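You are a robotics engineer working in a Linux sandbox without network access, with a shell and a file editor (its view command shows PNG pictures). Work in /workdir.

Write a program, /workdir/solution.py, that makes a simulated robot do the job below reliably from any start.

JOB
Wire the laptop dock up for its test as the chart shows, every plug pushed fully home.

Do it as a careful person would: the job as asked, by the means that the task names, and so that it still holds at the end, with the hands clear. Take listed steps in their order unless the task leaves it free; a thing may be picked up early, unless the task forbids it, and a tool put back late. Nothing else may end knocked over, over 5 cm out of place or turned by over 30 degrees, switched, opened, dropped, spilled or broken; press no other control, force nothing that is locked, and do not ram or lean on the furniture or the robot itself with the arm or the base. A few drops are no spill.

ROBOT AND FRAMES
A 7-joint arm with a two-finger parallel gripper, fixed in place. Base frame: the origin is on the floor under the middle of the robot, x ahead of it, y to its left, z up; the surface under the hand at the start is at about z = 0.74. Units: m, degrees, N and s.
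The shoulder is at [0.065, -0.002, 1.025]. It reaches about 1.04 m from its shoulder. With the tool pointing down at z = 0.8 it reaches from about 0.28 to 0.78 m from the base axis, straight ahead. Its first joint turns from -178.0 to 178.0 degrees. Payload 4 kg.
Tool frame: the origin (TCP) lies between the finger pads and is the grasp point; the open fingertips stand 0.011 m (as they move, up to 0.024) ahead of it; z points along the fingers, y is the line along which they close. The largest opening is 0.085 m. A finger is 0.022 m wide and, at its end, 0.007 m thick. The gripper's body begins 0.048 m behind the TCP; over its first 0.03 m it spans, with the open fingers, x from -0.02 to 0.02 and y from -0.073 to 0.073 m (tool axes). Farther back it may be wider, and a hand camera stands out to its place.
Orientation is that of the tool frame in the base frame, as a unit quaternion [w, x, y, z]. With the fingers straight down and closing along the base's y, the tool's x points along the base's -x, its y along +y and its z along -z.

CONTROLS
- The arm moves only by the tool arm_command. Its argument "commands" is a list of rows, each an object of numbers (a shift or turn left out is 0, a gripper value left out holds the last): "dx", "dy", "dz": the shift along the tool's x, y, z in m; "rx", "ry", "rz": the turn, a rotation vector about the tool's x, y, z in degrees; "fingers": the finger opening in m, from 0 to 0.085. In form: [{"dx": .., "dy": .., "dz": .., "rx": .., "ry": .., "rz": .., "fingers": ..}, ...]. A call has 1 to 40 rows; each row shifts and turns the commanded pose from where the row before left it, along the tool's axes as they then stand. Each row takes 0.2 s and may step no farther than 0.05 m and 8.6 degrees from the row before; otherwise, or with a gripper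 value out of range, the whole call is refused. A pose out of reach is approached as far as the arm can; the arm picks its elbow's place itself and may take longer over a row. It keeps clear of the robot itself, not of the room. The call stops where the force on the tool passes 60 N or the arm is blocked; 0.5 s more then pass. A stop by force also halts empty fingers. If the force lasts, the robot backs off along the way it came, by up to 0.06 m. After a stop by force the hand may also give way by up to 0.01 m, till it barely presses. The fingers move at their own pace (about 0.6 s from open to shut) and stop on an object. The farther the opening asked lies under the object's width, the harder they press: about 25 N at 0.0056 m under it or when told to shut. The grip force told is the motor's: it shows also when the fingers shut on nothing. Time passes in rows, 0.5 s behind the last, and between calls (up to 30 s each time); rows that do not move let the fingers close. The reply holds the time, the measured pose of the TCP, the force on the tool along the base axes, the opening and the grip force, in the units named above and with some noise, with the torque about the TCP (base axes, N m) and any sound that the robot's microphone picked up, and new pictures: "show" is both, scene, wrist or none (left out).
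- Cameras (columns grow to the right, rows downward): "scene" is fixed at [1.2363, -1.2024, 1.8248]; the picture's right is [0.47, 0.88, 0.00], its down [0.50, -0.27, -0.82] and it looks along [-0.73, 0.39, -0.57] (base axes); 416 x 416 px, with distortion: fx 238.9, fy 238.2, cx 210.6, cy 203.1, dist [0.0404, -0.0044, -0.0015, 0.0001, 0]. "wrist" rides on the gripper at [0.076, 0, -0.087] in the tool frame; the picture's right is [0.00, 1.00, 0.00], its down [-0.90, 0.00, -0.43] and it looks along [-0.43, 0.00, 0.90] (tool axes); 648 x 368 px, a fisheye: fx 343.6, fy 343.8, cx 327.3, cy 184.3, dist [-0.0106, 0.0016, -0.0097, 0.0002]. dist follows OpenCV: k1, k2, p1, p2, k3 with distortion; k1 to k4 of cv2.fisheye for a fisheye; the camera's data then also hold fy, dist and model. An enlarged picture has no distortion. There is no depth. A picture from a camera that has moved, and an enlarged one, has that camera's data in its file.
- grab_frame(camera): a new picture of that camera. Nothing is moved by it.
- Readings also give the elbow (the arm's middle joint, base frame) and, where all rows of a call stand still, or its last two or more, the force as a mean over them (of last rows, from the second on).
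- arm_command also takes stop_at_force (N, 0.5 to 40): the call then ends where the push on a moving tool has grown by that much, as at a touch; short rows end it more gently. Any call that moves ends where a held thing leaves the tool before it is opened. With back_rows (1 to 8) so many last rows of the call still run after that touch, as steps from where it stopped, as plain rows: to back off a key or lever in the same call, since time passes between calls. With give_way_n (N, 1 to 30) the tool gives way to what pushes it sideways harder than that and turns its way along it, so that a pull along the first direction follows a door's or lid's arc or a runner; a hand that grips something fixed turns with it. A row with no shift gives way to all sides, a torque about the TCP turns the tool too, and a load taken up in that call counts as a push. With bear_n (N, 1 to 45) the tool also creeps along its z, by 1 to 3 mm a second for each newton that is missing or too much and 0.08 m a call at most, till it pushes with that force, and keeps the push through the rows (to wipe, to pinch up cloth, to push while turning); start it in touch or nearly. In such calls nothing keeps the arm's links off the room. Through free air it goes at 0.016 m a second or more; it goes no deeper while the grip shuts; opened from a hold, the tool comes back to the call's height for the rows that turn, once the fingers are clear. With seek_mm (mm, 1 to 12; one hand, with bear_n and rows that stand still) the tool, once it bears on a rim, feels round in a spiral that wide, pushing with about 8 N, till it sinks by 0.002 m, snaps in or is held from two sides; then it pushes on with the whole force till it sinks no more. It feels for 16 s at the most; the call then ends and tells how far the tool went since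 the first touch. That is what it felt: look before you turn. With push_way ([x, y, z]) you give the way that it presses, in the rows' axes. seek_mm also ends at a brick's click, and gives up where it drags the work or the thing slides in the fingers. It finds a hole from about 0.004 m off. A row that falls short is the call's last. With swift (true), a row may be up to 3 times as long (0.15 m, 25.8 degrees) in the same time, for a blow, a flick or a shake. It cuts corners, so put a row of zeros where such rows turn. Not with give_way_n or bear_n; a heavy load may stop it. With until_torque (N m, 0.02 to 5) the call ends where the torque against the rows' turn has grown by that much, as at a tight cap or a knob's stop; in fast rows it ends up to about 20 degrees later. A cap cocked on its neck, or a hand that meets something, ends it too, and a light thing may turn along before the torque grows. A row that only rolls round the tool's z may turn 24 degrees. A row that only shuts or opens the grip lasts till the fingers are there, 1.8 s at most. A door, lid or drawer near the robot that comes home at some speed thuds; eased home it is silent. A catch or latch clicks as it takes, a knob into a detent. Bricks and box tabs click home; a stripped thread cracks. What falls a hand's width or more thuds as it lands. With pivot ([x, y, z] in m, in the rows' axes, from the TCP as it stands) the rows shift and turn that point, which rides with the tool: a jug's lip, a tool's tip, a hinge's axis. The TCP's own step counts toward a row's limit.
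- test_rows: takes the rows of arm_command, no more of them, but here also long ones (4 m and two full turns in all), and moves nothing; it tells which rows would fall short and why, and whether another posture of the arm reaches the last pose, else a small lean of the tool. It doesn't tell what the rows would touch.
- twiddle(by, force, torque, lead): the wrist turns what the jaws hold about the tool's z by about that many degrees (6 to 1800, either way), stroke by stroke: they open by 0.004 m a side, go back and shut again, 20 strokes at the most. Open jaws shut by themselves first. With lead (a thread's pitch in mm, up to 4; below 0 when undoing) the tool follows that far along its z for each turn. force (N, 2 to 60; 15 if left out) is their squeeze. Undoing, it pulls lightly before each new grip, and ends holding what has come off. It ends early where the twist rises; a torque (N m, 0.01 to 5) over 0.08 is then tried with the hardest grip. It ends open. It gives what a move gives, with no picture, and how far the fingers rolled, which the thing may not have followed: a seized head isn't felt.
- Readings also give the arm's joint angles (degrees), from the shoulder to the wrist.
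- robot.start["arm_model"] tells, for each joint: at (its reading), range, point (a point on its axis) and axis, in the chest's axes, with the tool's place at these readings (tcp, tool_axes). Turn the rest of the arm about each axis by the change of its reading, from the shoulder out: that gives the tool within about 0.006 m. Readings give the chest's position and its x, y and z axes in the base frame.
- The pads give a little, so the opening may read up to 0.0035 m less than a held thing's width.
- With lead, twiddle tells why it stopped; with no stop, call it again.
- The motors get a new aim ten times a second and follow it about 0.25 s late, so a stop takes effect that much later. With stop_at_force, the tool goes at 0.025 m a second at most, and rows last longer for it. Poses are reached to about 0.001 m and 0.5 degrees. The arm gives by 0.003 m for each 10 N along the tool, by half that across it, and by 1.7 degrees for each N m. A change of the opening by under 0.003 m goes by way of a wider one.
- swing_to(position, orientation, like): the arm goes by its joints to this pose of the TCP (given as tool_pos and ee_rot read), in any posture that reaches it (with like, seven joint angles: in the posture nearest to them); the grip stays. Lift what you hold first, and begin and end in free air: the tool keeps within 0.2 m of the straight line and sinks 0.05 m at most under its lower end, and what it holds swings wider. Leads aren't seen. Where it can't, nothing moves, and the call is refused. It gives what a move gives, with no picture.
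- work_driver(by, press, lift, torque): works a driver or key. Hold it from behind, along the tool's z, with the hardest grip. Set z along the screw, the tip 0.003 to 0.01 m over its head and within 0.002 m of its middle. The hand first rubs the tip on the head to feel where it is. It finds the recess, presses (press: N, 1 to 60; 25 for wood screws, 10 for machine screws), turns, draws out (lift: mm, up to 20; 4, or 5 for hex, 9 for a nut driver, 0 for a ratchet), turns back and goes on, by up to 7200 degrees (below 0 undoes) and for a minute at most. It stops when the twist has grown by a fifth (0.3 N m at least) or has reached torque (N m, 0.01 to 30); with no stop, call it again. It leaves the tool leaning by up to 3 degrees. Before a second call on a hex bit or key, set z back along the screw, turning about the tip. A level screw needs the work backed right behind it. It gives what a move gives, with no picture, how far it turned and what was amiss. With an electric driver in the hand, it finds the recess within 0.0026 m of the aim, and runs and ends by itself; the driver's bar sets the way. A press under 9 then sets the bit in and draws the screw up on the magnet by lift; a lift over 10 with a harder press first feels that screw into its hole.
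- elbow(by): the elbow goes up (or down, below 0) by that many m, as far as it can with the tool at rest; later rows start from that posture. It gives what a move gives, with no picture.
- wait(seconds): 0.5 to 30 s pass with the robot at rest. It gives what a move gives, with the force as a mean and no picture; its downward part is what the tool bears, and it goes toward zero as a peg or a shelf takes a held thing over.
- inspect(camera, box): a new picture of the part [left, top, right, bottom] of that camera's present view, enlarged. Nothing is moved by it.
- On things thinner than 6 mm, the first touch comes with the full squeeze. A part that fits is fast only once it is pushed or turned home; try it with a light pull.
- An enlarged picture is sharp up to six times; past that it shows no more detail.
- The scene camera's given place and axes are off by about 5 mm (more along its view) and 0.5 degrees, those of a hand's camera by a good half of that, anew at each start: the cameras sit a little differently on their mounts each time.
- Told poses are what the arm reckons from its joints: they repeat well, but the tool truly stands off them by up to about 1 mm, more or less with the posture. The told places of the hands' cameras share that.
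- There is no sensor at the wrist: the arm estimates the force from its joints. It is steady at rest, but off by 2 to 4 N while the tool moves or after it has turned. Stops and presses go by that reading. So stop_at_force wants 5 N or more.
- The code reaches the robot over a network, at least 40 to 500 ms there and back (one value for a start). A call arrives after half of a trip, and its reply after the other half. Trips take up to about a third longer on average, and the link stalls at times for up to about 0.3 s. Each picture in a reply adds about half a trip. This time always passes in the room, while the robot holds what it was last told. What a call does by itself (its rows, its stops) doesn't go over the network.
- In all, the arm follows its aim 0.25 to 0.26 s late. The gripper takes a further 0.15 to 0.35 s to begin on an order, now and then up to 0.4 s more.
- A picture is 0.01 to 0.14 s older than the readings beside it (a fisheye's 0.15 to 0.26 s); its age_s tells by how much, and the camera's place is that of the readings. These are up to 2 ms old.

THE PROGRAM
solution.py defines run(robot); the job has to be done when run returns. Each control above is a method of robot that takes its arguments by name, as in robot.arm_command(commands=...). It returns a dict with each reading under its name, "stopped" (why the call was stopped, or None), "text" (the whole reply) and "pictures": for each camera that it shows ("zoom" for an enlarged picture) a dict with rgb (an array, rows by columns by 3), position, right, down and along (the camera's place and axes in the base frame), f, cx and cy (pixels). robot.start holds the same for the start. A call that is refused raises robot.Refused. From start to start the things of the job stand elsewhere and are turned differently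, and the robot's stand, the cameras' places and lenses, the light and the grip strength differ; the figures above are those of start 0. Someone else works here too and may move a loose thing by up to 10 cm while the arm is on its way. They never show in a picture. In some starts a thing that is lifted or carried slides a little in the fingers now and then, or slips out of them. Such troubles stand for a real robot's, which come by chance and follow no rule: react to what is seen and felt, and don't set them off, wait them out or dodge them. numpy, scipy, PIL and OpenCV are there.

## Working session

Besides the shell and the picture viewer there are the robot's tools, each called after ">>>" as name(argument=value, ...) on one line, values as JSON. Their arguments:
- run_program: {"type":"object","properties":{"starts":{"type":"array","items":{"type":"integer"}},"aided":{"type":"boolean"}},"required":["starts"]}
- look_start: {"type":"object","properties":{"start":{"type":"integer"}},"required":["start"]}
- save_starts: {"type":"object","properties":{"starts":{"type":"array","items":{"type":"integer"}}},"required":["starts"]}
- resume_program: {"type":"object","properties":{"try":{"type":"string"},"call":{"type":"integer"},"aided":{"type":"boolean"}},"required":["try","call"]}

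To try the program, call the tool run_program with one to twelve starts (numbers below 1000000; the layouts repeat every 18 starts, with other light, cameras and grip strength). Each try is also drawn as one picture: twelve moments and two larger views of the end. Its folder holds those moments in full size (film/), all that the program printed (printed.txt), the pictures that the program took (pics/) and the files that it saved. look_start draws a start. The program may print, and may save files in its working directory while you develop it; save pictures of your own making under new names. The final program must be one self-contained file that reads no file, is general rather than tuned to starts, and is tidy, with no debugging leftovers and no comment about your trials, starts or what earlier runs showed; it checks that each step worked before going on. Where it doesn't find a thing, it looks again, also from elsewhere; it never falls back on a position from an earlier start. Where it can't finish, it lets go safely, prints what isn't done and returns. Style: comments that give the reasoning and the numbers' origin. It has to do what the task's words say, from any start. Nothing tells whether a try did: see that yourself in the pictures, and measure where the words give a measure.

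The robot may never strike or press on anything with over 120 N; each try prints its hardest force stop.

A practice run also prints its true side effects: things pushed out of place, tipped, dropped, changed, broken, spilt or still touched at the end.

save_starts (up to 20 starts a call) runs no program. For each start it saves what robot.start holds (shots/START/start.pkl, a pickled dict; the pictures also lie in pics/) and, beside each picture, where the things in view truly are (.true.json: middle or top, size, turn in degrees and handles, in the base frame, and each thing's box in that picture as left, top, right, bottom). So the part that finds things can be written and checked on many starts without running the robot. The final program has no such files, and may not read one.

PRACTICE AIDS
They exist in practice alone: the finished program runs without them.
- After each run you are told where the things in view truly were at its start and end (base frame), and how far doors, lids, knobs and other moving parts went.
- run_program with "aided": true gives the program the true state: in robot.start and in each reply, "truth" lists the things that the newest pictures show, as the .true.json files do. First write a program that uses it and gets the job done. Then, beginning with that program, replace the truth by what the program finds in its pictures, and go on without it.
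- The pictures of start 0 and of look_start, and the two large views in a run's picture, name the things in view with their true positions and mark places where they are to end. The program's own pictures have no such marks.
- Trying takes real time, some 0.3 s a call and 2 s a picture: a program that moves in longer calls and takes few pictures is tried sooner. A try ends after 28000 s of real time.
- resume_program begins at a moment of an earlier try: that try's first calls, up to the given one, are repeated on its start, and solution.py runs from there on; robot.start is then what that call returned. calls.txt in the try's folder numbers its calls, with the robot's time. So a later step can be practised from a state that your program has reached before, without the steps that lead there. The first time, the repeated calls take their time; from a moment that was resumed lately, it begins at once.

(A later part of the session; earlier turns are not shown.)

```bash
cd /workdir && cat src/6_plugs.py src/7_survey.py
```

```text
# ---------------------------------------------------------------- plugs in pictures

# A plug's pose, and the shares of its body's and its label's outline that pictures bear out.
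Fit = namedtuple("Fit", "pose body label")


def body_box(kind):
    return np.array([[-kind.width / 2, -kind.body, -kind.height / 2],
                     [kind.width / 2, 0.0, kind.height / 2]])


def body_middle(kind, pose):
    return pose.out([0.0, -kind.body / 2, 0.0])


def nudged(kind, pose, shift, angles):
    """A plug's pose, shifted along its own axes and turned about the middle of its body."""
    middle, R = np.array([0.0, -kind.body / 2, 0.0]), turn(angles)
    return pose * Pose(shift + middle - R @ middle, R)


def without_seated(view, kind, seated):
    """The mask of a plug's colour, less the fingers and the plugs that sit in sockets."""
    mask = view.mask(kind.colour) * view.unhidden
    box = body_box(kind) + [[-0.003, -BOOT_LENGTH, -0.003], [0.003, 0.0, 0.003]]
    for pose in seated:
        cv2.fillConvexPoly(mask, cv2.convexHull(np.int32(view.pixels(pose.out(grid(box, 1))))), 0)
    return mask


CELL, PATTERN_CELLS = 0.0012, 30  # the plan's grain, and half the size of a plug's pattern in it


def plug_patterns(kind, width, heading):
    """Weights for a plug's colour and for white, which add up to 1.3 on a plug seen from above.

    The boot, the lead and the label tell back from front. The metal tip mirrors
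    whatever is near, so it counts neither way.
    """
    x, y = np.meshgrid(*[np.arange(-PATTERN_CELLS, PATTERN_CELLS + 1) * CELL] * 2)
    c, s = np.cos(np.radians(heading)), np.sin(np.radians(heading))
    along, aside = x * c + y * s - kind.body / 2, np.abs(x * s - y * c)
    outside = np.maximum(aside - width / 2, np.abs(along + kind.body / 2) - kind.body / 2)
    off_label = np.maximum(aside - width / 4, np.abs(along - np.mean(LABEL_SPAN)) - 0.005)
    behind = (along < -kind.body - 0.002) & (along > -kind.body - 0.018)
    ring = (outside > 0.003) & (outside < 0.007) & (aside > 0.007) & (along < 0)
    ring |= behind & (np.abs(aside - 0.009) < 0.002) & (outside > 0.003)
    ring |= (np.abs(along - kind.tip - 0.004) < 0.002) & (aside < width / 2)
    body, tail, ring, label = (part / part.sum() for part in (
        (outside < -0.0005) & (off_label > 0.0007), behind & (aside < LEAD_RADIUS), ring, off_label < 0))
    return np.float32([0.72 * body + 0.28 * tail - 0.9 * ring, 0.3 * (label - body)])


def find_plugs(view, kind, row, seated):
    """(score, rough pose) of what may be plugs of a kind on the bench, best first."""
    x, y = np.meshgrid(*[np.arange(a, b, CELL) for a, b in zip(MAT[0] - 0.03, MAT[1] + [0.03, 0.0])])
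    points = row.out(np.stack([x, y, 0 * x + kind.height / 2], -1))
    plans = np.array([view.sample(without_seated(view, kind, seated), points),
                      view.sample(view.mask("white"), points + kind.height / 2 * UP)])
    thick = (cv2.blur(plans[0], (9, 9)) > 0.4) & (box_distance(np.stack([x, y], -1), MAT) == 0)
    thick &= unit(view.pose.p - points)[..., 2] > 0.7  # seen from low down, shapes mislead
    padded = np.pad(plans, [(0, 0)] + [(PATTERN_CELLS,) * 2] * 2)
    patches = sliding_window_view(padded, (2, 2 * PATTERN_CELLS + 1, 2 * PATTERN_CELLS + 1))[0][thick]
    shapes = list(product({kind.width, kind.height}, range(0, 360, 6)))  # flat, or on its side
    scores = np.tensordot(patches, [plug_patterns(kind, *shape) for shape in shapes], [(1, 2, 3)] * 2)
    places, best, found = points[thick], scores.max(1), []
    while best.max(initial=0) > 0.5 and len(found) < 5:
        k = best.argmax()
        heading = heading_of(row.R[:, 0]) + shapes[scores[k].argmax()][1]
        found.append((best[k], upright(places[k] + level(heading) * kind.body / 2, heading)))
        aside, along, _ = found[-1][1].into(places).T
        best[(np.abs(aside) < kind.width / 2 + 0.003) & (np.abs(along + 0.02) < 0.04)] = 0
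    return found


def distinct(found, kind):
    """These (merit, pose) pairs, best first, with one left for each place."""
    kept = []
    for merit, pose in sorted(found, key=lambda pair: -pair[0]):
        if all(np.linalg.norm(body_middle(kind, pose) - body_middle(kind, p)) > 0.013 for _, p in kept):
            kept.append((merit, pose))
    return kept


def outline(kind, eye):
    """Points on the edges that a plug shows to an eye, all in the plug's frame.

    Gives the points, the directions across the line of sight that lead out of the
    plug's colour, and which of the points are the label's.
    """
    points, normals, on_label = [], [], []

    def edge(a, b, outward, radii, is_label=False):
        share = np.linspace(0.1, 0.9, max(4, int(np.linalg.norm(b - a) / 0.0009)))[:, None]
        line = a + share * (b - a)
        across = unit(np.cross(b - a, line - eye))
        across *= np.sign(across @ outward)[:, None]
        points.append(line + across * (radii[0] + share * (radii[1] - radii[0])))
        normals.append(across)
        on_label.extend([is_label] * len(line))

    # The rounded body is a smaller box with a ball rolled round it. Its outline follows
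    # those edges at which a face toward the eye meets a face away from it.
    core = body_box(kind) + [[ROUNDING], [-ROUNDING]]
    for (i, j, k), m, n in product(((0, 1, 2), (1, 2, 0), (2, 0, 1)), (0, 1), (0, 1)):
        ends, outward = core.copy(), np.zeros(3)
        ends[:, j], ends[:, k] = core[m, j], core[n, k]
        outward[j], outward[k] = 2 * m - 1, 2 * n - 1
        facing = (eye - ends[0]) * outward > ROUNDING
        if facing[j] != facing[k]:
            edge(*ends, outward, (ROUNDING, ROUNDING))
    rear, back = np.array([0.0, -kind.body, 0.0]), np.array([0.0, -1.0, 0.0])
    body_count = len(on_label)
    for side in (1, -1):
        edge(rear, rear + BOOT_LENGTH * back, side * np.cross(back, rear - eye), BOOT_RADII)
    boot_count = len(on_label)
    top = kind.height / 2 + LABEL_RISE
    if unit(eye - [0.0, np.mean(LABEL_SPAN), top])[2] > 0.25:
        corners = np.array([[x * kind.width / 4, LABEL_SPAN[end], top]
                            for x, end in ((-1, 0), (1, 0), (1, 1), (-1, 1))])
        for a, b in zip(corners, np.roll(corners, 1, 0)):
            edge(a, b, corners.mean(0) - (a + b) / 2, (0.0, 0.0), True)
    points, normals, on_label = np.vstack(points), np.vstack(normals), np.array(on_label)

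    # Where body and boot overlap in the picture there is no edge to be seen.
    probes = points + 0.0007 * normals
    sight = probes[:, None] + unit(probes - eye)[:, None] * np.arange(-0.04, 0.04, 0.001)[:, None]
    behind = -kind.body - sight[..., 1]
    girth = np.interp(behind, [0, BOOT_LENGTH], BOOT_RADII)
    on_boot = ((behind > 0) & (behind < 0.02) & (np.hypot(sight[..., 0], sight[..., 2]) < girth)).any(1)
    on_body = (box_distance(sight, core) < ROUNDING).any(1)
    shown = ~np.r_[on_boot[:body_count], on_body[body_count:boot_count], ~on_label[boot_count:]]
    return points[shown], normals[shown], on_label[shown]


def edge_offsets(view, colour, points, normals, reach):
    """How far along each normal the colour ends; NaN where no such edge is within reach."""
    step = view.pixel_size(points[0])
    count = int(reach / step) + 5
    offsets = step * np.arange(-count, count + 1)
    lines = points[:, None] + offsets[:, None] * normals[:, None]
    tint = view.sample(view.tint(colour), lines)
    fall = -ndimage.gaussian_filter1d(tint, 1.0, axis=1, order=1)
    if colour == "black":  # shadows are dark too, so the relative step alone must tell
        score = 45 * fall / (12 - tint)
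    else:
        mask = view.sample(view.mask(colour), lines)
        score = fall * np.roll(mask, 3, 1) * (1 - 0.8 * np.roll(mask, -3, 1))
    best = (score * (1 - 0.3 * (offsets / offsets[-1]) ** 2))[:, 3:-3].argmax(1) + 3
    rows = np.arange(len(points))
    strong = score[rows, best] > 1.5  # grey levels for each pixel: above the grain
    best += fall[rows[:, None], best[:, None] + np.arange(-2, 3)].argmax(1) - 2
    fine = peak_offset(fall[rows, best - 1], fall[rows, best], fall[rows, best + 1])
    in_picture = view.sample(np.ones(view.rgb.shape[:2]), lines).min(1) > 0.99
    return np.where(strong & in_picture, offsets[best] + step * fine, np.nan)


def fit_plug(view, kind, guess, spread, reach=0.004, held=False):
    """Fit a plug's shape to the edges in a picture, starting from a guess.

    spread tells how far the guess may be off: mm along and degrees about the plug's axes.
    The sides of a held plug are left out, since they fade into the pads' shadow.
    """
    middle = np.array([0.0, -kind.body / 2, 0.0])
    spread = np.r_[np.array(spread[:3]) / 1000, np.radians(spread[3:])]
    tolerance = 0.00025 + 0.7 * view.pixel_size(guess.p)
    pose = guess
    for span in (reach, reach, reach / 2, reach / 2, 0.001, 0.001, 0.0006, 0.0006):
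        edges = outline(kind, pose.into(view.pose.p))
        clamped = held & (np.abs(edges[0][:, 0]) > kind.width / 2 - 0.001)
        points, normals, on_label = (part[~clamped] for part in edges)
        offsets = np.where(on_label, *[
            edge_offsets(view, colour, pose.out(points), normals @ pose.R.T, span)
            for colour in ("black", kind.colour)])
        seen, offsets = ~np.isnan(offsets), np.nan_to_num(offsets)
        rows = np.hstack([normals, np.cross(points - middle, normals)])
        to_guess = pose.inverse() * guess
        to_guess = np.r_[to_guess.out(middle) - middle, np.radians(rotvec(to_guess.R))]
        change = np.zeros(6)
        for _ in range(5):  # edges that belong to something else lose their weight
            misfit = offsets - rows @ change
            weights = seen / (1 + (4 * misfit / span) ** 2) ** 2 / (tolerance + span / 4) ** 2
            change = np.linalg.solve(rows.T * weights @ rows + np.diag(spread ** -2),
                                     rows.T * weights @ offsets + to_guess / spread ** 2)
        pose = nudged(kind, pose, change[:3], np.degrees(change[3:]))
    good = seen & (np.abs(misfit) < tolerance)
    # A label that faces away tells nothing: it ranks between one found and one missed.
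    return Fit(pose, good[~on_label].mean(), good[on_label].mean() if on_label.any() else 0.45)


def best_fit(view, kind, guesses, spread, held=False):
    """The best of the fits from several guesses; a convincing one ends the search."""
    fits = []
    for guess in guesses:
        fits.append(fit_plug(view, kind, guess, spread, held=held))
        if min(fits[-1].body, fits[-1].label) > 0.8:
            break
    return max(fits, key=lambda fit: fit.body + fit.label)


def ways_to_lie(kind, poses):
    """Guesses for a loose plug: flat, rolled by its lead's twist, propped up, or tipped over."""
    tilts = ((0, 0), (0, 25), (0, -25), (-20, 0), (20, 0), (-40, 0), (0, 55), (0, -55),
             (0, 90), (0, -90), (0, 180))
    return [nudged(kind, pose, np.zeros(3), [*tilt, 0]) for tilt in tilts for pose in poses]


def rested(kind, pose, eye, floor):
    """A plug's pose, slid along the line of sight onto the bench unless it is well above it.

    One picture tells the distance only by the plug's size, to some 2 mm.
    """
    lowest = pose.out(grid(body_box(kind) + [[ROUNDING], [-ROUNDING]], 1))[:, 2].min() - ROUNDING
    sight = pose.p - eye
    return pose.shifted(sight * (floor - lowest) / sight[2]) if lowest < floor + 0.004 else pose


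# ---------------------------------------------------------------- the workplace

class Bench:
    """Where the devices are, and safe travel over them."""

    def __init__(self, arm):
        self.arm, self.row = arm, None

    @property
    def heading(self):
        return heading_of(self.row.R[:, 1])

    def clearance(self, pose, opening):
        """The hand's distance from the devices and the chart."""
        points = self.row.into(pose.out(hand_points(opening)))
        return min(box_distance(points, box).min() for box in FIXTURES)

    def off_the_mat(self, pose, opening):
        """The pose, lifted if need be so that the hand stays just over the bench."""
        lowest = self.row.into(pose.out(hand_points(opening)))[:, 2].min()
        return pose.shifted(max(0.0, 0.0015 - lowest) * UP)

    def raised(self, pose, height, setback):
        """The pose, at least so high over the bench and so far in front of the devices."""
        x, y, z = self.row.into(pose.p)
        return Pose(self.row.out([x, min(y, -setback), max(z, height)]), pose.R)

    def go(self, *poses, fingers=None):
        """Take the empty hand to the first pose, in a posture that suits the others too.

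        It travels with the fingertips above the devices and in front of the monitor's
        screen. A swing may stray 0.2 m and sink 0.05 m, so swings are made higher up.
        """
        arm, goal = self.arm, poses[0]
        way = [self.raised(arm.aim, 0.135, 0.0), self.raised(arm.aim, 0.135, 0.05),
               self.raised(goal, 0.135, 0.05), self.raised(goal, 0.135, 0.0)]
        if not arm.can_follow(way + list(poses)):
            arm.move(way[0], self.raised(arm.aim, 0.26, 0.12))
            arm.swing(self.raised(goal, 0.26, 0.12), *way[3:], *poses)
            way = way[3:]
        arm.move(*way, goal, fingers=fingers, rest=1)

    def go_look(self, point, distance, skews, leans, back=0.0):
        """Aim the camera at a point from the first of these directions that the arm allows."""
        for skew, lean in product(skews, leans):
            pose = self.arm.looking_at(point, self.heading + skew, lean, distance, back)
            if self.clearance(pose, OPEN) > 0.015 and self.reachable([pose]):
                return self.go(pose, fingers=OPEN)
        raise Trouble("the camera cannot be brought to where it should look from")

    def look_down(self, point, distance):
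        self.go_look(point, distance, (0, 20, -20), (-8, 0, 8, 16), back=10)

    def reachable(self, poses):
        way = [self.raised(poses[0], 0.26, 0.12), *poses]
        return any(room > 5 for room, _ in self.arm.kinematics.postures(way))

    def find(self):
        """Look round from high up till the row of devices is found and measured."""
        arm = self.arm
        shoulder = arm.kinematics.shoulder
        first = heading_of(arm.pose.p - shoulder)
        bearings = sorted(range(-120, 121, 30), key=lambda b: abs(b - first))
        teal, orange, tried = [], [], []
        while bearings:
            bearing = bearings.pop(0)
            high = shoulder * [1, 1, 0] + 0.38 * level(bearing) + (BENCH_Z + 0.37) * UP
            try:
                arm.move(arm.aim.shifted(max(0.0, BENCH_Z + 0.3 - arm.aim.p[2]) * UP))
                arm.swing(Pose(high, tool_axes(bearing, 15)))
                view = arm.look()
                teal += boxes_of_colour(view, "teal")
                orange += boxes_of_colour(view, "orange")
                # The chart's drawings of the two boxes seem to lie farther off than the boxes.
                for guess in sorted(row_guesses(teal, orange), key=lambda g: np.hypot(*g.p[:2])):
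                    if np.hypot(*guess.p[:2]) < 0.85 and all(guess.gap(t)[0] > 0.01 for t in tried):
                        tried.append(guess)
                        if self.measure(guess):
                            return
                        break
            except Trouble as trouble:
                print(f"While looking for the devices: {trouble}.")
            if teal or orange:  # look next where the middle of the row would be
                seen = [(p, -20) for p in teal] + [(p, 25) for p in orange]
                place, aside = min(seen, key=lambda s: np.linalg.norm(s[0] - shoulder))
                bearings.sort(key=lambda b: abs(b - heading_of(place - shoulder) - aside))
        raise Trouble("the dock and its devices were not found")

    def measure(self, guess):
        """Fix the row's frame, the camera's mount and its colour cast, from a rough frame."""
        arm, self.row = self.arm, guess
        self.go_look(guess.out([0, 0, SOCKET_HEIGHT]), 0.29, (0,), (32, 24, 16))
        view = arm.look()
        row = match_row(view, guess)
        if row is None:
            return False
        self.row = row
        mat = view.sample(view.rgb, row.out(grid([[-0.25, -0.12, 0], [0.25, -0.04, 0]], 0.005)))
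        grey = np.median(mat, 0) * arm.white
        arm.white = grey / grey.mean()
        # Views from different sides and heights tell the mount's error from the row's place.
        sightings = []
        for x, skews, leans in ((0.0, (0,), (42, 34, 26, 18)), (0.0, (0,), (0, 8)),
                                (0.19, (35, 20, 0), (24, 32)), (0.0, (35, 20), (24, 16)),
                                (0.0, (-35, -20), (24, 16)), (-0.19, (-25, -10, 0), (24, 16))):
            target = self.row.out([x, 0, SOCKET_HEIGHT])
            self.go_look(target, 0.24, skews, leans, back=3)
            view = arm.zoom(target, 0.13)
            for socket in SOCKETS:
                if abs(socket.x - x) < 0.13:
                    pixel = find_socket(view, mouth(self.row, socket), socket.kind, 0.010)
                    if pixel is not None:
                        sightings.append((view, socket, pixel))
            if sightings:
                self.row, arm.mount_error, misfit = calibrate(row, sightings)
        dbg("ROW", self.row.p, self.heading, arm.mount_error.p, rotvec(arm.mount_error.R), arm.white)
        return len(sightings) >= 12 and misfit < 0.0006

    def wanted_sockets(self):
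        """Read the chart, which stands behind the dock."""
        for x, distance, lean in ((0.0, 0.42, 50), (-0.04, 0.46, 44), (0.04, 0.46, 56)):
            middle = self.row.out([x, 0.18, 0.21])
            self.go_look(middle, distance, (0,), (lean, lean - 10, lean - 20), back=8)
            wanted = read_chart(self.arm.zoom(middle, 0.3), self.row)
            wanted = wanted or read_chart(self.arm.look(), self.row)
            if wanted:
                return wanted
        raise Trouble("the chart could not be read")
```

```bash
cd /workdir && cat src/8_grips.py src/9_job.py; cat build.sh dev_tail.py
```

```text
# ---------------------------------------------------------------- choosing a grip

Plug = namedtuple("Plug", "kind pose")
# The tool's pose, the fingers' opening and the plug's width between them, the plug's pose in
# the tool once the pads have squared it, and a cost that counts in mm of things in the way.
Grip = namedtuple("Grip", "tool opening width hold cost")


def quarter_turns(pose):
    """A plug's roll about its own axis, to the nearest 90 degrees; 0 is label up."""
    return 90 * round(np.degrees(np.arctan2(-pose.R[2, 0], pose.R[2, 2])) / 90)


def rolled(pose, angle):
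    return pose * Pose(np.zeros(3), turn([0.0, angle, 0.0]))


def backed(tool, distance):
    """The tool drawn back along its fingers, the way that it comes and goes."""
    return tool.shifted(-distance * tool.R[:, 2])


def plug_points(plug, lead_length):
    """Points on a plug and on the straight start of its lead, and how firm each is."""
    body = grid(body_box(plug.kind), 0.006)
    behind = np.arange(0.0, BOOT_LENGTH + lead_length, 0.004)
    tail = np.outer(plug.kind.body + behind, [0.0, -1.0, 0.0])
    firmness = np.r_[np.ones(len(body)), np.interp(behind, [BOOT_LENGTH, 0.03, 0.08], [1, 0.3, 0.1])]
    return plug.pose.out(np.vstack([body, tail])), firmness


def crowding(tool, opening, obstacles):
    """How many mm the worst of these points stands in the hand's way, with 2 mm to spare."""
    worst = 0.0
    boxes = np.array(finger_boxes(opening))[:, :, None]
    for points, firmness in obstacles:
        local = tool.into(points)
        depth = np.minimum(local - boxes[:, 0], boxes[:, 1] - local).min(2).max(0) + 0.002
        worst = max(worst, 1000 * (depth * firmness).max())
    return worst


def grips(plug, bench, obstacles, shallow=False):
    """Ways to take a plug by its sides, best first.

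    A lean of 12 degrees keeps the hand off the devices and leaves much pad on the plug;
    a hand that leans back is only good for turning a plug round. The fingers end 5 mm
    behind the body's front, or farther back where that is crowded. They reach nearly
    to the plug's underside; a shallow grip leaves room under them for a stray lead.
    """
    kind, ahead, roll = plug.kind, plug.pose.R[:, 1], quarter_turns(plug.pose)
    width, height = (kind.height, kind.width) if roll % 180 else (kind.width, kind.height)
    side = unit(np.cross(ahead, UP))
    squared = Pose(plug.pose.p, np.column_stack([side, ahead, np.cross(side, ahead)]))
    breadth = np.ptp(plug.pose.out(grid(body_box(kind), 1)) @ side)
    reach = height / 2 - (0.005 if shallow else 0.0015)
    leans = ((12, 0), (20, 0.5), (28, 1.5), (4, -0.5 if shallow else 2), (-10, 4))
    found = []
    for (lean, dislike), back in product(leans, (0.0, 0.005, 0.011)):
        R = tool_axes(90, lean)
        past_axis = (reach - 0.011 * abs(R[2, 0])) / -R[2, 2]  # the lower corner is 11 mm aside
        planned = Pose([0.0, -0.0165 - back, 0.0] + (past_axis - fingertip(width)) * R[:, 2], R)
        tool = bench.off_the_mat(squared * planned, width)
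        crowded, opening = min((crowding(tool, breadth + 2 * gap, obstacles) + tight, breadth + 2 * gap)
                               for gap, tight in ((0.0045, 0.0), (0.0025, 0.5)))
        cost = dislike + 130 * back + crowded + 20 * (bench.clearance(tool, opening) < 0.002)
        found.append(Grip(tool, opening, width, tool.inverse() * rolled(squared, roll), cost))
    return sorted(found, key=lambda grip: grip.cost)


# ---------------------------------------------------------------- the job

class Job:
    """The wiring itself, with what is known of the plugs."""

    ROUNDS = 32  # eight plugs, and room for mishaps

    def __init__(self, arm, bench, wanted):
        self.arm, self.bench, self.row = arm, bench, bench.row
        # Short leads come first, as the long ones would be dragged over them. The dock's
        # end comes first, as the other end then springs away from the crowded middle.
        self.wanted = sorted(wanted, key=lambda s: (KINDS.index(s.kind), abs(s.x)))
        self.seated = []  # sockets in which a plug was seen to be home
        self.loose = []  # plugs that were seen on the bench
        self.mistaken = []  # places at which a closer look showed no plug
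        self.held = None  # the plug in the fingers, with its pose in the tool frame
        self.failures = Counter()

    @property
    def todo(self):
        return [socket for socket in self.wanted if socket not in self.seated]

    @property
    def seats(self):
        return [mouth(self.row, socket) for socket in self.seated]

    def obstacles(self, without=(), also_seated=()):
        seated = [Plug(s.kind, mouth(self.row, s)) for s in [*self.seated, *also_seated]]
        return ([plug_points(plug, 0.07) for plug in seated]
                + [plug_points(plug, 0.02) for plug in self.loose if plug not in without])

    # ---- finding and choosing

    def look_over(self):
        """Find the loose plugs, from more places if some are missing."""
        missing = Counter(socket.kind for socket in self.todo)
        here = self.row.into(self.arm.pose.p)[0]
        side = np.sign(min(self.todo, key=lambda socket: abs(socket.x - here)).x)
        seen = {kind: [] for kind in missing}
        for x, y in ((0.16, -0.11), (-0.16, -0.11), (-0.3, -0.08), (0.0, -0.08), (0.3, -0.08)):
            self.bench.look_down(self.row.out([side * x, y, 0.0]), 0.31)
            view = self.arm.look()
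            for kind in missing:
                for score, guess in find_plugs(view, kind, self.row, self.seats):
                    fit = fit_plug(view, kind, guess, (3, 3, 1, 4, 8, 8), 0.003)
                    doubts = sum(np.linalg.norm(fit.pose.p - place) < 0.015 for place in self.mistaken)
                    seen[kind].append((score + fit.body + fit.label - 0.2 * doubts, fit.pose))
            found = [(merit, Plug(kind, pose)) for kind in missing
                     for merit, pose in distinct(seen[kind], kind)[:missing[kind]]]
            dbg("loose", [(p.kind.colour, round(float(m), 2), self.row.into(p.pose.p)[:2].round(3).tolist(), round(wrap(heading_of(p.pose.R[:, 1]) - self.bench.heading))) for m, p in found])
            # A plug that lies flat reaches a merit of 2 to 3, leads and shadows 1.5 at most.
            self.loose = [plug for merit, plug in found if merit > 1.7]
            if len(self.loose) == len(self.todo):
                return
        self.loose = self.loose or [plug for _, plug in found]

    def choose(self):
        """The next plug and its socket: easy to pick, and not in the way of others once seated."""
        def cost(plug, gone, also_seated=()):
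            return grips(plug, self.bench, self.obstacles([plug, gone], also_seated))[0].cost

        options = []
        for rank, socket in enumerate(self.todo):
            mate = next(s for s in self.wanted if s.kind is socket.kind and s is not socket)
            outward = np.sign(socket.x - mate.x) * self.row.R[:, 0]
            plugs = [plug for plug in self.loose if plug.kind is socket.kind]
            if not plugs:
                continue
            plug = max(plugs, key=lambda p: p.pose.p @ outward)  # so that the ends do not cross
            total = 0.3 * rank + 1.5 * self.failures[socket] + cost(plug, None)
            for other in self.loose:
                if other is not plug and other.pose.gap(mouth(self.row, socket))[0] < 0.15:
                    total += cost(other, plug, [socket]) - cost(other, plug)
            if mate in self.todo:
                total += 3 * (socket.kind in (NETWORK, DATA) and abs(mate.x) < abs(socket.x))
                halfway = mouth(self.row, socket).toward(mouth(self.row, mate), 0.5)
                total += 8 * (len(plugs) == 1 and (plug.pose.p - halfway.p) @ outward < 0)
            options.append((total, plug, socket))
        dbg("options", [(s.name, round(float(c), 1)) for c, _, s in options])
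        if not options:
            raise Trouble("no loose plug is to be seen")
        return min(options, key=lambda option: option[0])[1:]

    def examine(self, rough):
        """Measure a loose plug in a close picture; from both sides too, if no label shows."""
        kind, middle, fits = rough.kind, body_middle(*rough), []
        for aside in (0.0, 0.12, -0.12):
            if aside:
                self.bench.look_down(middle + aside * rough.pose.R[:, 0], 0.25)
            view = self.arm.zoom(middle, 0.045)
            starts = [rough.pose] + [pose for _, pose in find_plugs(view, kind, self.row, self.seats)[:2]]
            fit = best_fit(view, kind, ways_to_lie(kind, starts), (4, 4, 4, 6, 10, 10))
            dbg("close", kind.colour, fit.pose.p, self.row.into(body_middle(kind, fit.pose)), rotvec(self.row.R.T @ fit.pose.R), fit.body, fit.label)
            fits.append(fit._replace(pose=rested(kind, fit.pose, view.pose.p, self.row.p[2])))
            if min(fit.body, fit.label) > 0.5:
                break
        fit = max(fits, key=lambda f: f.body + f.label)
        if fit.body < 0.45 or any(fit.pose.gap(seat)[0] < 0.008 for seat in self.seats):
            self.mistaken.append(rough.pose.p)
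            raise Trouble("the plug is not where it seemed to be")
        return Plug(kind, fit.pose)

    # ---- picking up and putting down

    def hover(self, plug, socket, obstacles):
        """Bring the open fingers over a plug, in a posture that also reaches its socket."""
        for grip in grips(plug, self.bench, obstacles, shallow=self.failures[socket] % 3 == 2):
            upright_hold = rolled(grip.hold, -quarter_turns(plug.pose))
            poses = [backed(grip.tool, 0.07), grip.tool, mouth(self.row, socket) * upright_hold.inverse()]
            if grip.cost < 20 and self.bench.reachable(poses):
                far, angle = self.arm.aim.gap(poses[0])
                if far < 0.03 and angle < 20:
                    self.arm.move(poses[0], step=0.012, fingers=grip.opening)
                else:
                    self.bench.go(*poses, fingers=grip.opening)
                return grip
        raise Trouble("the hand cannot get at the plug")

    def take(self, kind, grip):
        """Lower the hovering fingers round a plug and shut them."""
        arm = self.arm
        dbg("grip", grip.tool.p, grip.cost, grip.opening, grip.hold.p, np.degrees(np.arccos(-grip.tool.R[2, 2])))
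        if not arm.press(grip.tool, step=0.005, rest=1, stop_at_force=10):
            arm.fingers(grip.opening + 0.012)  # this sweeps aside what is in the way
            raise Trouble("a finger met something beside the plug")
        # The pads give, so the opening reads up to 3.5 mm under the plug's width.
        if not -0.0036 < arm.fingers(0.0) - grip.width < 0.0015:
            arm.fingers(grip.opening + 0.012)
            raise Trouble("the fingers did not shut on the plug alone")
        self.held = Plug(kind, grip.hold)

    def pick(self, rough, socket):
        obstacles = self.obstacles([rough])
        self.loose.remove(rough)
        self.hover(rough, socket, obstacles)
        self.take(rough.kind, self.hover(self.examine(rough), socket, obstacles))
        self.arm.move(backed(self.arm.aim, 0.055), step=0.012)  # higher than the seated plugs

    def let_go(self):
        """Open just enough to miss the neighbouring plugs, and draw back."""
        self.arm.fingers(self.arm.opening + 0.009)
        self.held = None
        self.arm.move(backed(self.arm.aim, 0.05), step=0.012)

    def put_down(self, socket):
        """Lay the held plug on a free place before its socket, turning its label upward.

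        Rolled by 60 degrees, a plug that was on its side tips the rest of the way.
        """
        arm, (kind, hold) = self.arm, self.held
        others = np.vstack([[self.row.p + UP]] + [points for points, _ in self.obstacles()])
        places = self.row.out([[socket.x + x, y, kind.height / 2]
                               for y in (-0.06, -0.09, -0.12) for x in (0.0, -0.03, 0.03)])
        place = max(places, key=lambda p: min(0.035, np.hypot(*(others - p)[:, :2].T).min()))
        roll = quarter_turns(arm.aim * hold)
        R = rolled(self.row, -np.clip(roll, -60, 60)).R @ tool_axes(90, lean_of(arm.aim))
        down = self.bench.off_the_mat(Pose(place - R @ hold.p, R), arm.opening)
        arm.move(self.bench.raised(arm.aim, 0.08, 0.05), self.bench.raised(down, 0.08, 0.05), step=0.012)
        arm.press(down, step=0.005, stop_at_force=8)
        self.let_go()

    # ---- plugging in

    def entering(self, target, depth):
        """The tool's pose with the held plug's tip so deep in a socket (before it, below 0)."""
        kind, hold = self.held
        roll = quarter_turns(self.arm.aim * hold)
        tool = rolled(target, roll) * hold.inverse()
        turned = roll and kind is not POWER  # the round power tip goes in any way up
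        if turned or not -5 < lean_of(tool) < 45 or not self.bench.clearance(tool, self.arm.opening):
            raise Trouble("the plug sits badly in the fingers")
        return tool.shifted((depth - kind.tip) * target.R[:, 1])

    def sight(self, socket):
        """Measure the held plug and its socket in one picture, so that common errors cancel."""
        (kind, hold), target = self.held, mouth(self.row, socket)
        view = self.arm.zoom((self.arm.pose * hold).out([0.0, -0.003, 0.0]), 0.032)
        guesses = [nudged(kind, view.tool * hold, [0.0, slid, 0.0], [tipped, 0.0, 0.0])
                   for tipped, slid in product((0, 15, -15), (0.0, -0.006, 0.006, -0.012))]
        fit = best_fit(view, kind, guesses, (2, 4, 4, 5, 1, 1), held=True)
        dbg("hold", kind.colour, ((view.tool * hold).inverse() * fit.pose).p * 1000, rotvec(((view.tool * hold).inverse() * fit.pose).R), fit.body, fit.label)
        if fit.body + fit.label < 0.9:
            raise Trouble("the plug cannot be made out in the fingers")
        self.held = Plug(kind, view.tool.inverse() * fit.pose)
        pixel = find_socket(view, target, kind, 0.003)
        dbg("socket", None if pixel is None else target.into(view.on_plane(pixel, target.p, target.R[:, 1])) * 1000)
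        return target if pixel is None else Pose(view.on_plane(pixel, target.p, target.R[:, 1]), target.R)

    def push(self, target, depth):
        """Aim the tip so deep, and tell how deep it got.

        The arm yields by about 1 mm for each 2 N, so aiming deeper sets the force.
        """
        self.arm.press(self.entering(target, depth), step=0.0015, rest=2, stop_at_force=35)
        dbg("push", depth, target.into((self.arm.pose * self.held.pose).p) * 1000 + [0, 1000 * self.held.kind.tip, 0], -self.arm.force @ target.R, self.arm.heard.split())
        return target.into((self.arm.pose * self.held.pose).p)[1] + self.held.kind.tip

    def push_home(self, target):
        """Push with some 16 N, and harder only if the latch, which takes 11 N, has not snapped."""
        for beyond in (0.008, 0.012, 0.016):
            self.push(target, self.held.kind.tip + beyond)
            if "snap" in self.arm.heard:
                break
        self.arm.press(self.arm.pose, step=0.003)  # ease off, or the freed hand would jump ahead
        self.let_go()

    def insert(self, socket):
        """Carry the held plug to its socket, feel it in and push it home."""
        arm, target = self.arm, mouth(self.row, socket)
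        arm.move(backed(self.entering(target, -0.02), 0.02), step=0.012)
        arm.heard = ""
        # The picture tells left and right well, so after a miss it is the height that is varied.
        for rise in (0.0, 0.0, 0.0015, -0.0015):
            arm.move(self.entering(target, -0.02), step=0.008, rest=2)
            target = self.sight(socket).shifted(rise * UP)
            arm.move(self.entering(target, -0.012), self.entering(target, -0.003), step=0.005)
            if self.push(target, 0.006) > 0.0015:
                return self.push_home(target)
        arm.move(self.entering(target, -0.02), step=0.008)
        raise Trouble("the plug does not find its way in")

    def is_home(self, socket):
        """Look whether a plug is fully home here; one that stands out is pushed again."""
        kind, target = socket.kind, mouth(self.row, socket)
        guesses = [target.shifted(-out * target.R[:, 1]) for out in (0.0, 0.005, 0.01)]
        for pushes in range(3):
            self.bench.look_down(body_middle(kind, target), 0.22)
            view = self.arm.zoom(body_middle(kind, target), 0.04)
            fit = best_fit(view, kind, guesses, (1, 5, 0.5, 2, 2, 2))
            gap = -target.into(fit.pose.p)[1]
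            dbg("seat", socket.name, target.into(fit.pose.p) * 1000, fit.body, fit.label)
            # A latched plug shows no gap; one that is not latched stands out by 3 mm or more.
            if fit.body < 0.5 or gap < 0.0015 or gap > kind.tip or pushes == 2:
                return fit.body >= 0.5 and gap < 0.0015
            self.take(kind, self.hover(Plug(kind, fit.pose), socket, self.obstacles()))
            self.arm.heard = ""
            self.push_home(target)

    # ---- the whole

    def guarded(self, step, socket, *arguments):
        """Do a step. After trouble, say what it was and end with an empty hand."""
        try:
            return step(*arguments)
        except Trouble as trouble:
            print(f"{socket.name if socket else 'Looking for plugs'}: {trouble}.")
            dbg("TROUBLE", socket and socket.name, trouble)
            self.failures[socket] += 1
        try:
            if self.held and self.arm.opening > 0.006:
                self.put_down(socket)
            else:
                self.let_go()
        except Trouble as trouble:
            print(f"While letting go: {trouble}.")
            self.let_go()

    def next_plug(self):
        self.look_over()
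        return self.choose()

    def plug_in(self, plug, socket):
        self.pick(plug, socket)
        self.insert(socket)

    def wire(self):
        for _ in range(self.ROUNDS):
            plug, socket = self.guarded(self.next_plug, None) or (None, None)
            if socket:
                self.guarded(self.plug_in, socket, plug, socket)
            self.check([socket] if socket else self.todo)
            if not self.todo:  # later work may have tugged at earlier plugs
                self.check(sorted(self.wanted, key=lambda s: s.x))
            if not self.todo:
                return

    def check(self, sockets):
        for socket in sockets:
            self.seated = [s for s in self.seated if s is not socket]
            if self.guarded(self.is_home, socket, socket):
                self.seated.append(socket)


def run(robot):
    arm = Arm(robot)
    bench, job = Bench(arm), None
    try:
        bench.find()
        job = Job(arm, bench, bench.wanted_sockets())
        job.wire()
    except (Trouble, robot.Refused) as trouble:
        print(f"Stopped: {trouble}.")
    if arm.opening < 0.03:  # let go of whatever is held, gently and where it is
        arm.fingers(arm.opening + 0.009)
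    arm.press(arm.aim.shifted(max(0.0, BENCH_Z + 0.2 - arm.aim.p[2]) * UP), step=0.015)
    if job and not job.todo:
        print("All eight plugs are home.")
    else:
        print("Not done:", ", ".join(socket.name for socket in job.todo) if job else "all plugs")
#!/bin/bash
# build.sh [extra.py]: development build with the recorder
cd /workdir; cat src/[1-9]_*.py "$@" dev_tail.py > solution.py; python3 -m py_compile solution.py


# ======== development recorder (not part of the final program)
import pickle as _pickle, traceback as _tb, time as _time
class _Rec:
    def __init__(self, robot):
        self._r = robot; self.start = robot.start; self.Refused = robot.Refused; self.n = 0
        self.log = open("log.txt", "w")
        _pickle.dump(robot.start, open("c000.pkl", "wb"))
    def __getattr__(self, name):
        def call(**k):
            try:
                r = getattr(self._r, name)(**k)
            except self.Refused as e:
                self.log.write(f"-- {name} REFUSED {e}\n"); raise
            self.n += 1
            if r.get("pictures"):
                _pickle.dump(r, open(f"c{self.n:03d}.pkl", "wb"))
            opt = {a: b for a, b in k.items() if a not in ("commands", "like", "orientation", "position")}
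            t = "; ".join(l for l in r["text"].split("\n") if not l.startswith(("chest", "elbow")))
            self.log.write(f"{self.n} {name} rows={len(k.get('commands', []))} {opt} :: {t}\n"); self.log.flush()
            return r
        return call
_run = run
_REC = [None]
def dbg(*a):
    with np.printoptions(precision=4, suppress=True, linewidth=200):
        s = " ".join(str(round(float(x), 4)) if isinstance(x, (float, np.floating)) else str(x) for x in a)
    if _REC[0] is None: print(s); return
    _REC[0].log.write(f"# [{_REC[0].n}] " + s + "\n"); _REC[0].log.flush()
def run(robot):
    _REC[0] = _Rec(robot); t0 = _time.time()
    try:
        _run(_REC[0])
    finally:
        dbg("real seconds", _time.time() - t0, "cpu", _time.process_time())
```

```bash
cd /workdir && ls runs | tail -30 && cat st.py pv.py lg.sh dev.py t7.py sub.py
```

```text
005_start3
005_start4
005_start5
005_start6
005_start7
005_start8
006_start0
007_start11
007_start12
007_start14
007_start17
007_start18
007_start19
007_start9
008_start0
008_start17
008_start18
008_start9
009_start1
009_start10
009_start11
009_start12
009_start13
009_start2
009_start3
009_start4
009_start5
009_start6
009_start7
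009_start8
from dev import *
for d in sorted(glob.glob(f'runs/{sys.argv[1]}*'),key=lambda d:int(d.split('start')[1])):
    r=Run(d); o=d.split('_')[1]+': '
    H=[(n,l.split()[1],nums(l)) for n,l in events(r,'hold')]
    o+=f'holds {len(H)} minq {min(h[2][6]+h[2][7] for h in H):.2f} '+' '.join(f'[{n} {c} y{x[1]:.0f} z{x[2]:.0f} p{x[3]:.0f}]' for n,c,x in H if abs(x[1])>2.5 or abs(x[2])>2 or abs(x[3])>4)
    P=[(n,nums(l),'snap' in l) for n,l in events(r,'push')]
    first=[x[2] for n,x,s in P if x[0]==0.006]; o+=f' first {min(first):.1f}..{max(first):.1f} pushes {len(P)} nosnap {[n for n,x,s in P if x[0]>0.006 and not s]} Fmax {max(x[5] for n,x,s in P):.0f}'
    S=[(n,nums(l.split("[")[1])) for n,l in events(r,'seat')][-8:]
    o+=f' seat {min(x[1] for n,x in S):.1f}..{max(x[1] for n,x in S):.1f} q {min(x[3] for n,x in S):.2f} nosock {len(events(r,"socket None"))} looks {len(events(r,"loose"))} swings {sum("swing_to" in l for l in r.log)}'
    C=[nums(l) for n,l in events(r,'close')]; o+=f' closeq {min(x[-2]+x[-1] for x in C):.2f}'
    o+=' heard '+str({m[1] for l in r.log if (m:=re.search(r'heard: (\w+)',l))}-{'snap'} or '')+' TR '+str([n for n,l in events(r,'TROUBLE')])
    print(o)
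from dev import *
r=Run(glob.glob('runs/'+sys.argv[1])[0]); cols=int(sys.argv[2]); ims=[]; W=1500//cols
for n in map(int,sys.argv[3:]):
    n=max(p for p in r.pics if p<=n)
    im=up(bgr(r.view(n))); im=cv2.resize(im,(W,W*im.shape[0]//im.shape[1]),interpolation=cv2.INTER_AREA); cv2.putText(im,str(n),(3,14),0,0.5,(0,255,255),1); ims.append(im)
cv2.imwrite('v/a.png',vw.grid(ims,cols))
#!/bin/bash
# compact log
sed -e 's/ee_rot: [^;]*; //; s/wrist_torque: [^;]*; //; s/joint angles: [^;]*//; s/; joints allow a turn[^;]*//; s/arm_command //; s/contact_force/F/; s/gripper_width/w/; s/finger_force/ff/; s/tool_pos: //; s/time_s/t/; s/; it has an f.*//' "$1/log.txt" | cut -c1-${2:-260}
import glob,re,pickle,sys,vw
for _f in sorted(glob.glob('/workdir/src/[1-9]_*.py')): exec(compile(open(_f).read(),_f,'exec'))
np.set_printoptions(precision=4,suppress=True,linewidth=200)
QUIET=[False]
def dbg(*a):
    if not QUIET[0]: print(*[round(float(x),4) if isinstance(x,(float,np.floating)) else x for x in a])
class Run:
    def __init__(s,d):
        s.d=d; s.log=open(d+'/log.txt').read().split('\n')
        s.start=pickle.load(open(d+'/c000.pkl','rb'))
        s.mount=tool_pose(s.start).inverse()*camera_pose(s.start['pictures']['wrist'])
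        l=[x for x in s.log if ' ROW ' in x][-1]; s.ncal=int(re.match(r'# \[(\d+)',l)[1])
        v=np.array(re.findall(r'-?\d+\.?\d*',l.split('ROW')[1]),float)
        s.row=upright(v[:3],v[3]); s.err=Pose(v[4:7],turn(v[7:10])); s.white=v[10:13]
        s.pics=[int(f[-7:-4]) for f in sorted(glob.glob(d+'/c[0-9][0-9][0-9].pkl'))][1:]
        s.open={}; w=0.085
        for l in s.log:
            m=re.match(r'(\d+) ',l)
            if m:
                g=re.search(r'gripper_width: ([-\d.]+)',l)
                if g: w=float(g[1])
                s.open[int(m[1])]=w
    def raw(s,n): return pickle.load(open(f'{s.d}/c{n:03d}.pkl','rb'))
    def view(s,n):
        return View(list(s.raw(n)['pictures'].values())[0],s.err,s.white,s.open[n],s.mount)
def bgr(v): return np.uint8(np.clip(v.rgb,0,255))[:,:,::-1].copy()
def up(im): return np.ascontiguousarray(im[::-1,::-1])
def draw(im,v,kind,pose,col=(0,255,0)):
    P,N,L=outline(kind,pose.into(v.pose.p))
    for uv in v.pixels(pose.out(P)): cv2.circle(im,tuple(np.int32(np.round(uv*16))),16,col,-1,cv2.LINE_AA,4)
    return im
def euler(pose):
    f,r=pose.R[:,1],pose.R[:,0]
    return np.array([heading_of(f),np.degrees(np.arcsin(f[2])),np.degrees(np.arctan2(-r[2],pose.R[2,2]))]).round(2)
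def whole_middle(kind,pose): return pose.out([0,(kind.tip-kind.body-0.009)/2,0])
KN={k.colour:k for k in KINDS}
def events(r,key):
    return [(int(re.match(r'# \[(\d+)',l)[1]),l.split('] ',1)[1]) for l in r.log if re.match(r'# \[\d+\] '+key,l)]
def nums(s): return np.array(re.findall(r'-?\d+\.?\d*',s),float)
def true_pose(r,n,kind,near):
    T=[t for t in r.raw(n)['truth'] if t['name'].startswith(kind.colour) and 'plug' in t['name']]
    if not T: return None
    t=min(T,key=lambda t:np.linalg.norm(t['centre']-near))
    p=upright(t['centre'],t['yaw']+90); return p*Pose([0,-(kind.tip-kind.body-0.009)/2,0],np.eye(3))
def draw2(im,v,kind,pose):
    P,N,L=outline(kind,pose.into(v.pose.p)); o=edge_offsets(v,kind.colour,pose.out(P),N@pose.R.T,0.0006)
    tol=0.00025+0.7*v.pixel_size(pose.p)
    for uv,e in zip(v.pixels(pose.out(P)),o): cv2.circle(im,tuple(np.int32(np.round(uv*16))),28,(255,0,255) if np.isnan(e) else (0,255,0) if abs(e)<tol else (255,255,0),-1,cv2.LINE_AA,4)
    return im
from dev import *
def true_row(r):
    P=[];Q=[]
    for n,l in events(r,'seat')[-8:]:
        for t in r.raw(n).get('truth',[]):
            if 'plug' in t['name'] and t['centre'][2]>0.78:
                k=KN[t['name'].split()[0]]; x=r.row.into(t['centre'])[0]; s=min(SOCKETS,key=lambda s:abs(s.x-x))
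                P.append(t['centre']); Q.append([s.x,(k.tip-k.body-0.009)/2,0.042])
    R=upright([0,0,0],45*round(heading_of(r.row.R[:,1])/45)); p=np.mean(np.array(P)-R.out(Q),0); p[2]=0.74
    return Pose(p,R.R)
if __name__=='__main__':
  for d in sorted(glob.glob('runs/009*')):
    r=Run(d); T=true_row(r)
    c=nums(events(r,'calib')[-1][1])
    H=np.array([nums(l)[:4] for n,l in events(r,'hold')])
    P=np.array([nums(l)[1:4]-[0,1000*(nums(l)[0]-0.008),0] for n,l in events(r,'push') if 'snap' in l])
    W=sorted({float(m[1]) for l in r.log if (m:=re.search(r'gripper_width: ([\d.]+); finger_force: \d\d',l))}); ff=max(float(m[1]) for l in r.log if (m:=re.search(r'finger_force: ([\d.]+)',l)))
    print(d[-2:],'row',(T.into(r.row.p)*1000).round(1),round(rotvec(T.R.T@r.row.R)[2],2),'n',c[0],'res',(c[-2:]*1000).round(1),'hold',np.median(H,0).round(1),'home x',np.abs(P[:,0]).max().round(1),'y',P[:,1].min().round(1),P[:,1].max().round(1),'z',P[:,2].min().round(1),P[:,2].max().round(1),W[0],W[-1],ff)
def sub(f,a,b):
    f='/workdir/src/'+f if not f.startswith('/') else f
    s=open(f).read(); assert s.count(a)==1,(f,s.count(a),a); open(f,'w').write(s.replace(a,b))
```

```bash
cd /workdir && python3 st.py 009 | cut -c1-220 | head -80; ls runs/009_start4 | head -20; cat runs/009_start4/printed.txt
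```

```text
start1: holds 8 minq 1.83  first 2.8..5.7 pushes 16 nosnap [] Fmax 20 seat 0.3..1.7 q 0.94 nosock 0 looks 14 swings 23 closeq 1.98 heard  TR []
start2: holds 8 minq 1.84  first 2.6..5.9 pushes 16 nosnap [] Fmax 18 seat -0.1..0.9 q 0.90 nosock 0 looks 14 swings 32 closeq 1.93 heard  TR []
start3: holds 8 minq 1.84  first 3.2..5.6 pushes 16 nosnap [] Fmax 20 seat -0.1..1.2 q 0.87 nosock 0 looks 12 swings 22 closeq 1.98 heard  TR []
start4: holds 10 minq 0.53 [285 red y-0 z-4 p-16] first 3.3..4.4 pushes 18 nosnap [] Fmax 20 seat -0.9..0.7 q 0.70 nosock 0 looks 24 swings 43 closeq 1.42 heard {'pop'} TR [185, 215, 226, 237, 248, 259, 270, 285, 343]
start5: holds 8 minq 1.87  first 2.8..5.5 pushes 16 nosnap [] Fmax 19 seat 0.3..0.5 q 0.83 nosock 0 looks 14 swings 10 closeq 1.97 heard  TR []
start6: holds 8 minq 1.65  first 2.6..6.2 pushes 16 nosnap [] Fmax 20 seat 0.2..1.0 q 0.91 nosock 0 looks 14 swings 63 closeq 1.97 heard  TR []
start7: holds 8 minq 1.84 [63 yellow y-0 z-0 p-4] first 2.2..5.6 pushes 16 nosnap [] Fmax 19 seat -0.0..0.6 q 0.94 nosock 0 looks 12 swings 26 closeq 1.81 heard  TR []
start8: holds 8 minq 1.84  first 2.9..5.4 pushes 16 nosnap [] Fmax 20 seat 0.5..0.8 q 0.96 nosock 0 looks 14 swings 31 closeq 1.99 heard  TR []
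start10: holds 8 minq 1.88  first 1.8..4.5 pushes 25 nosnap [198, 199, 200, 228, 229, 230, 263, 264, 265] Fmax 35 seat -1.6..0.5 q 0.89 nosock 0 looks 14 swings 31 closeq 1.86 heard  TR []
start11: holds 8 minq 1.86 [148 blue y6 z0 p1] first 3.0..5.3 pushes 16 nosnap [] Fmax 19 seat 0.2..1.5 q 0.93 nosock 0 looks 12 swings 25 closeq 1.84 heard  TR []
start12: holds 8 minq 1.84 [105 blue y3 z-2 p1] first 2.5..5.3 pushes 16 nosnap [] Fmax 17 seat 0.5..1.1 q 0.88 nosock 0 looks 14 swings 9 closeq 1.97 heard  TR []
start13: holds 8 minq 1.75  first 2.8..5.8 pushes 16 nosnap [] Fmax 20 seat 0.2..0.9 q 0.91 nosock 0 looks 14 swings 30 closeq 1.73 heard  TR []
c000.pkl
c006.pkl
c009.pkl
c011.pkl
c013.pkl
c015.pkl
c022.pkl
c024.pkl
c031.pkl
c033.pkl
c035.pkl
c037.pkl
c039.pkl
c041.pkl
c048.pkl
c056.pkl
c058.pkl
c060.pkl
c062.pkl
c069.pkl
dock POWER: a finger met something beside the plug.
dock POWER: a finger met something beside the plug.
dock POWER: a finger met something beside the plug.
dock POWER: a finger met something beside the plug.
dock POWER: a finger met something beside the plug.
dock POWER: a finger met something beside the plug.
dock POWER: a finger met something beside the plug.
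dock POWER: the plug cannot be made out in the fingers.
dock VIDEO: a finger met something beside the plug.
All eight plugs are home.
```

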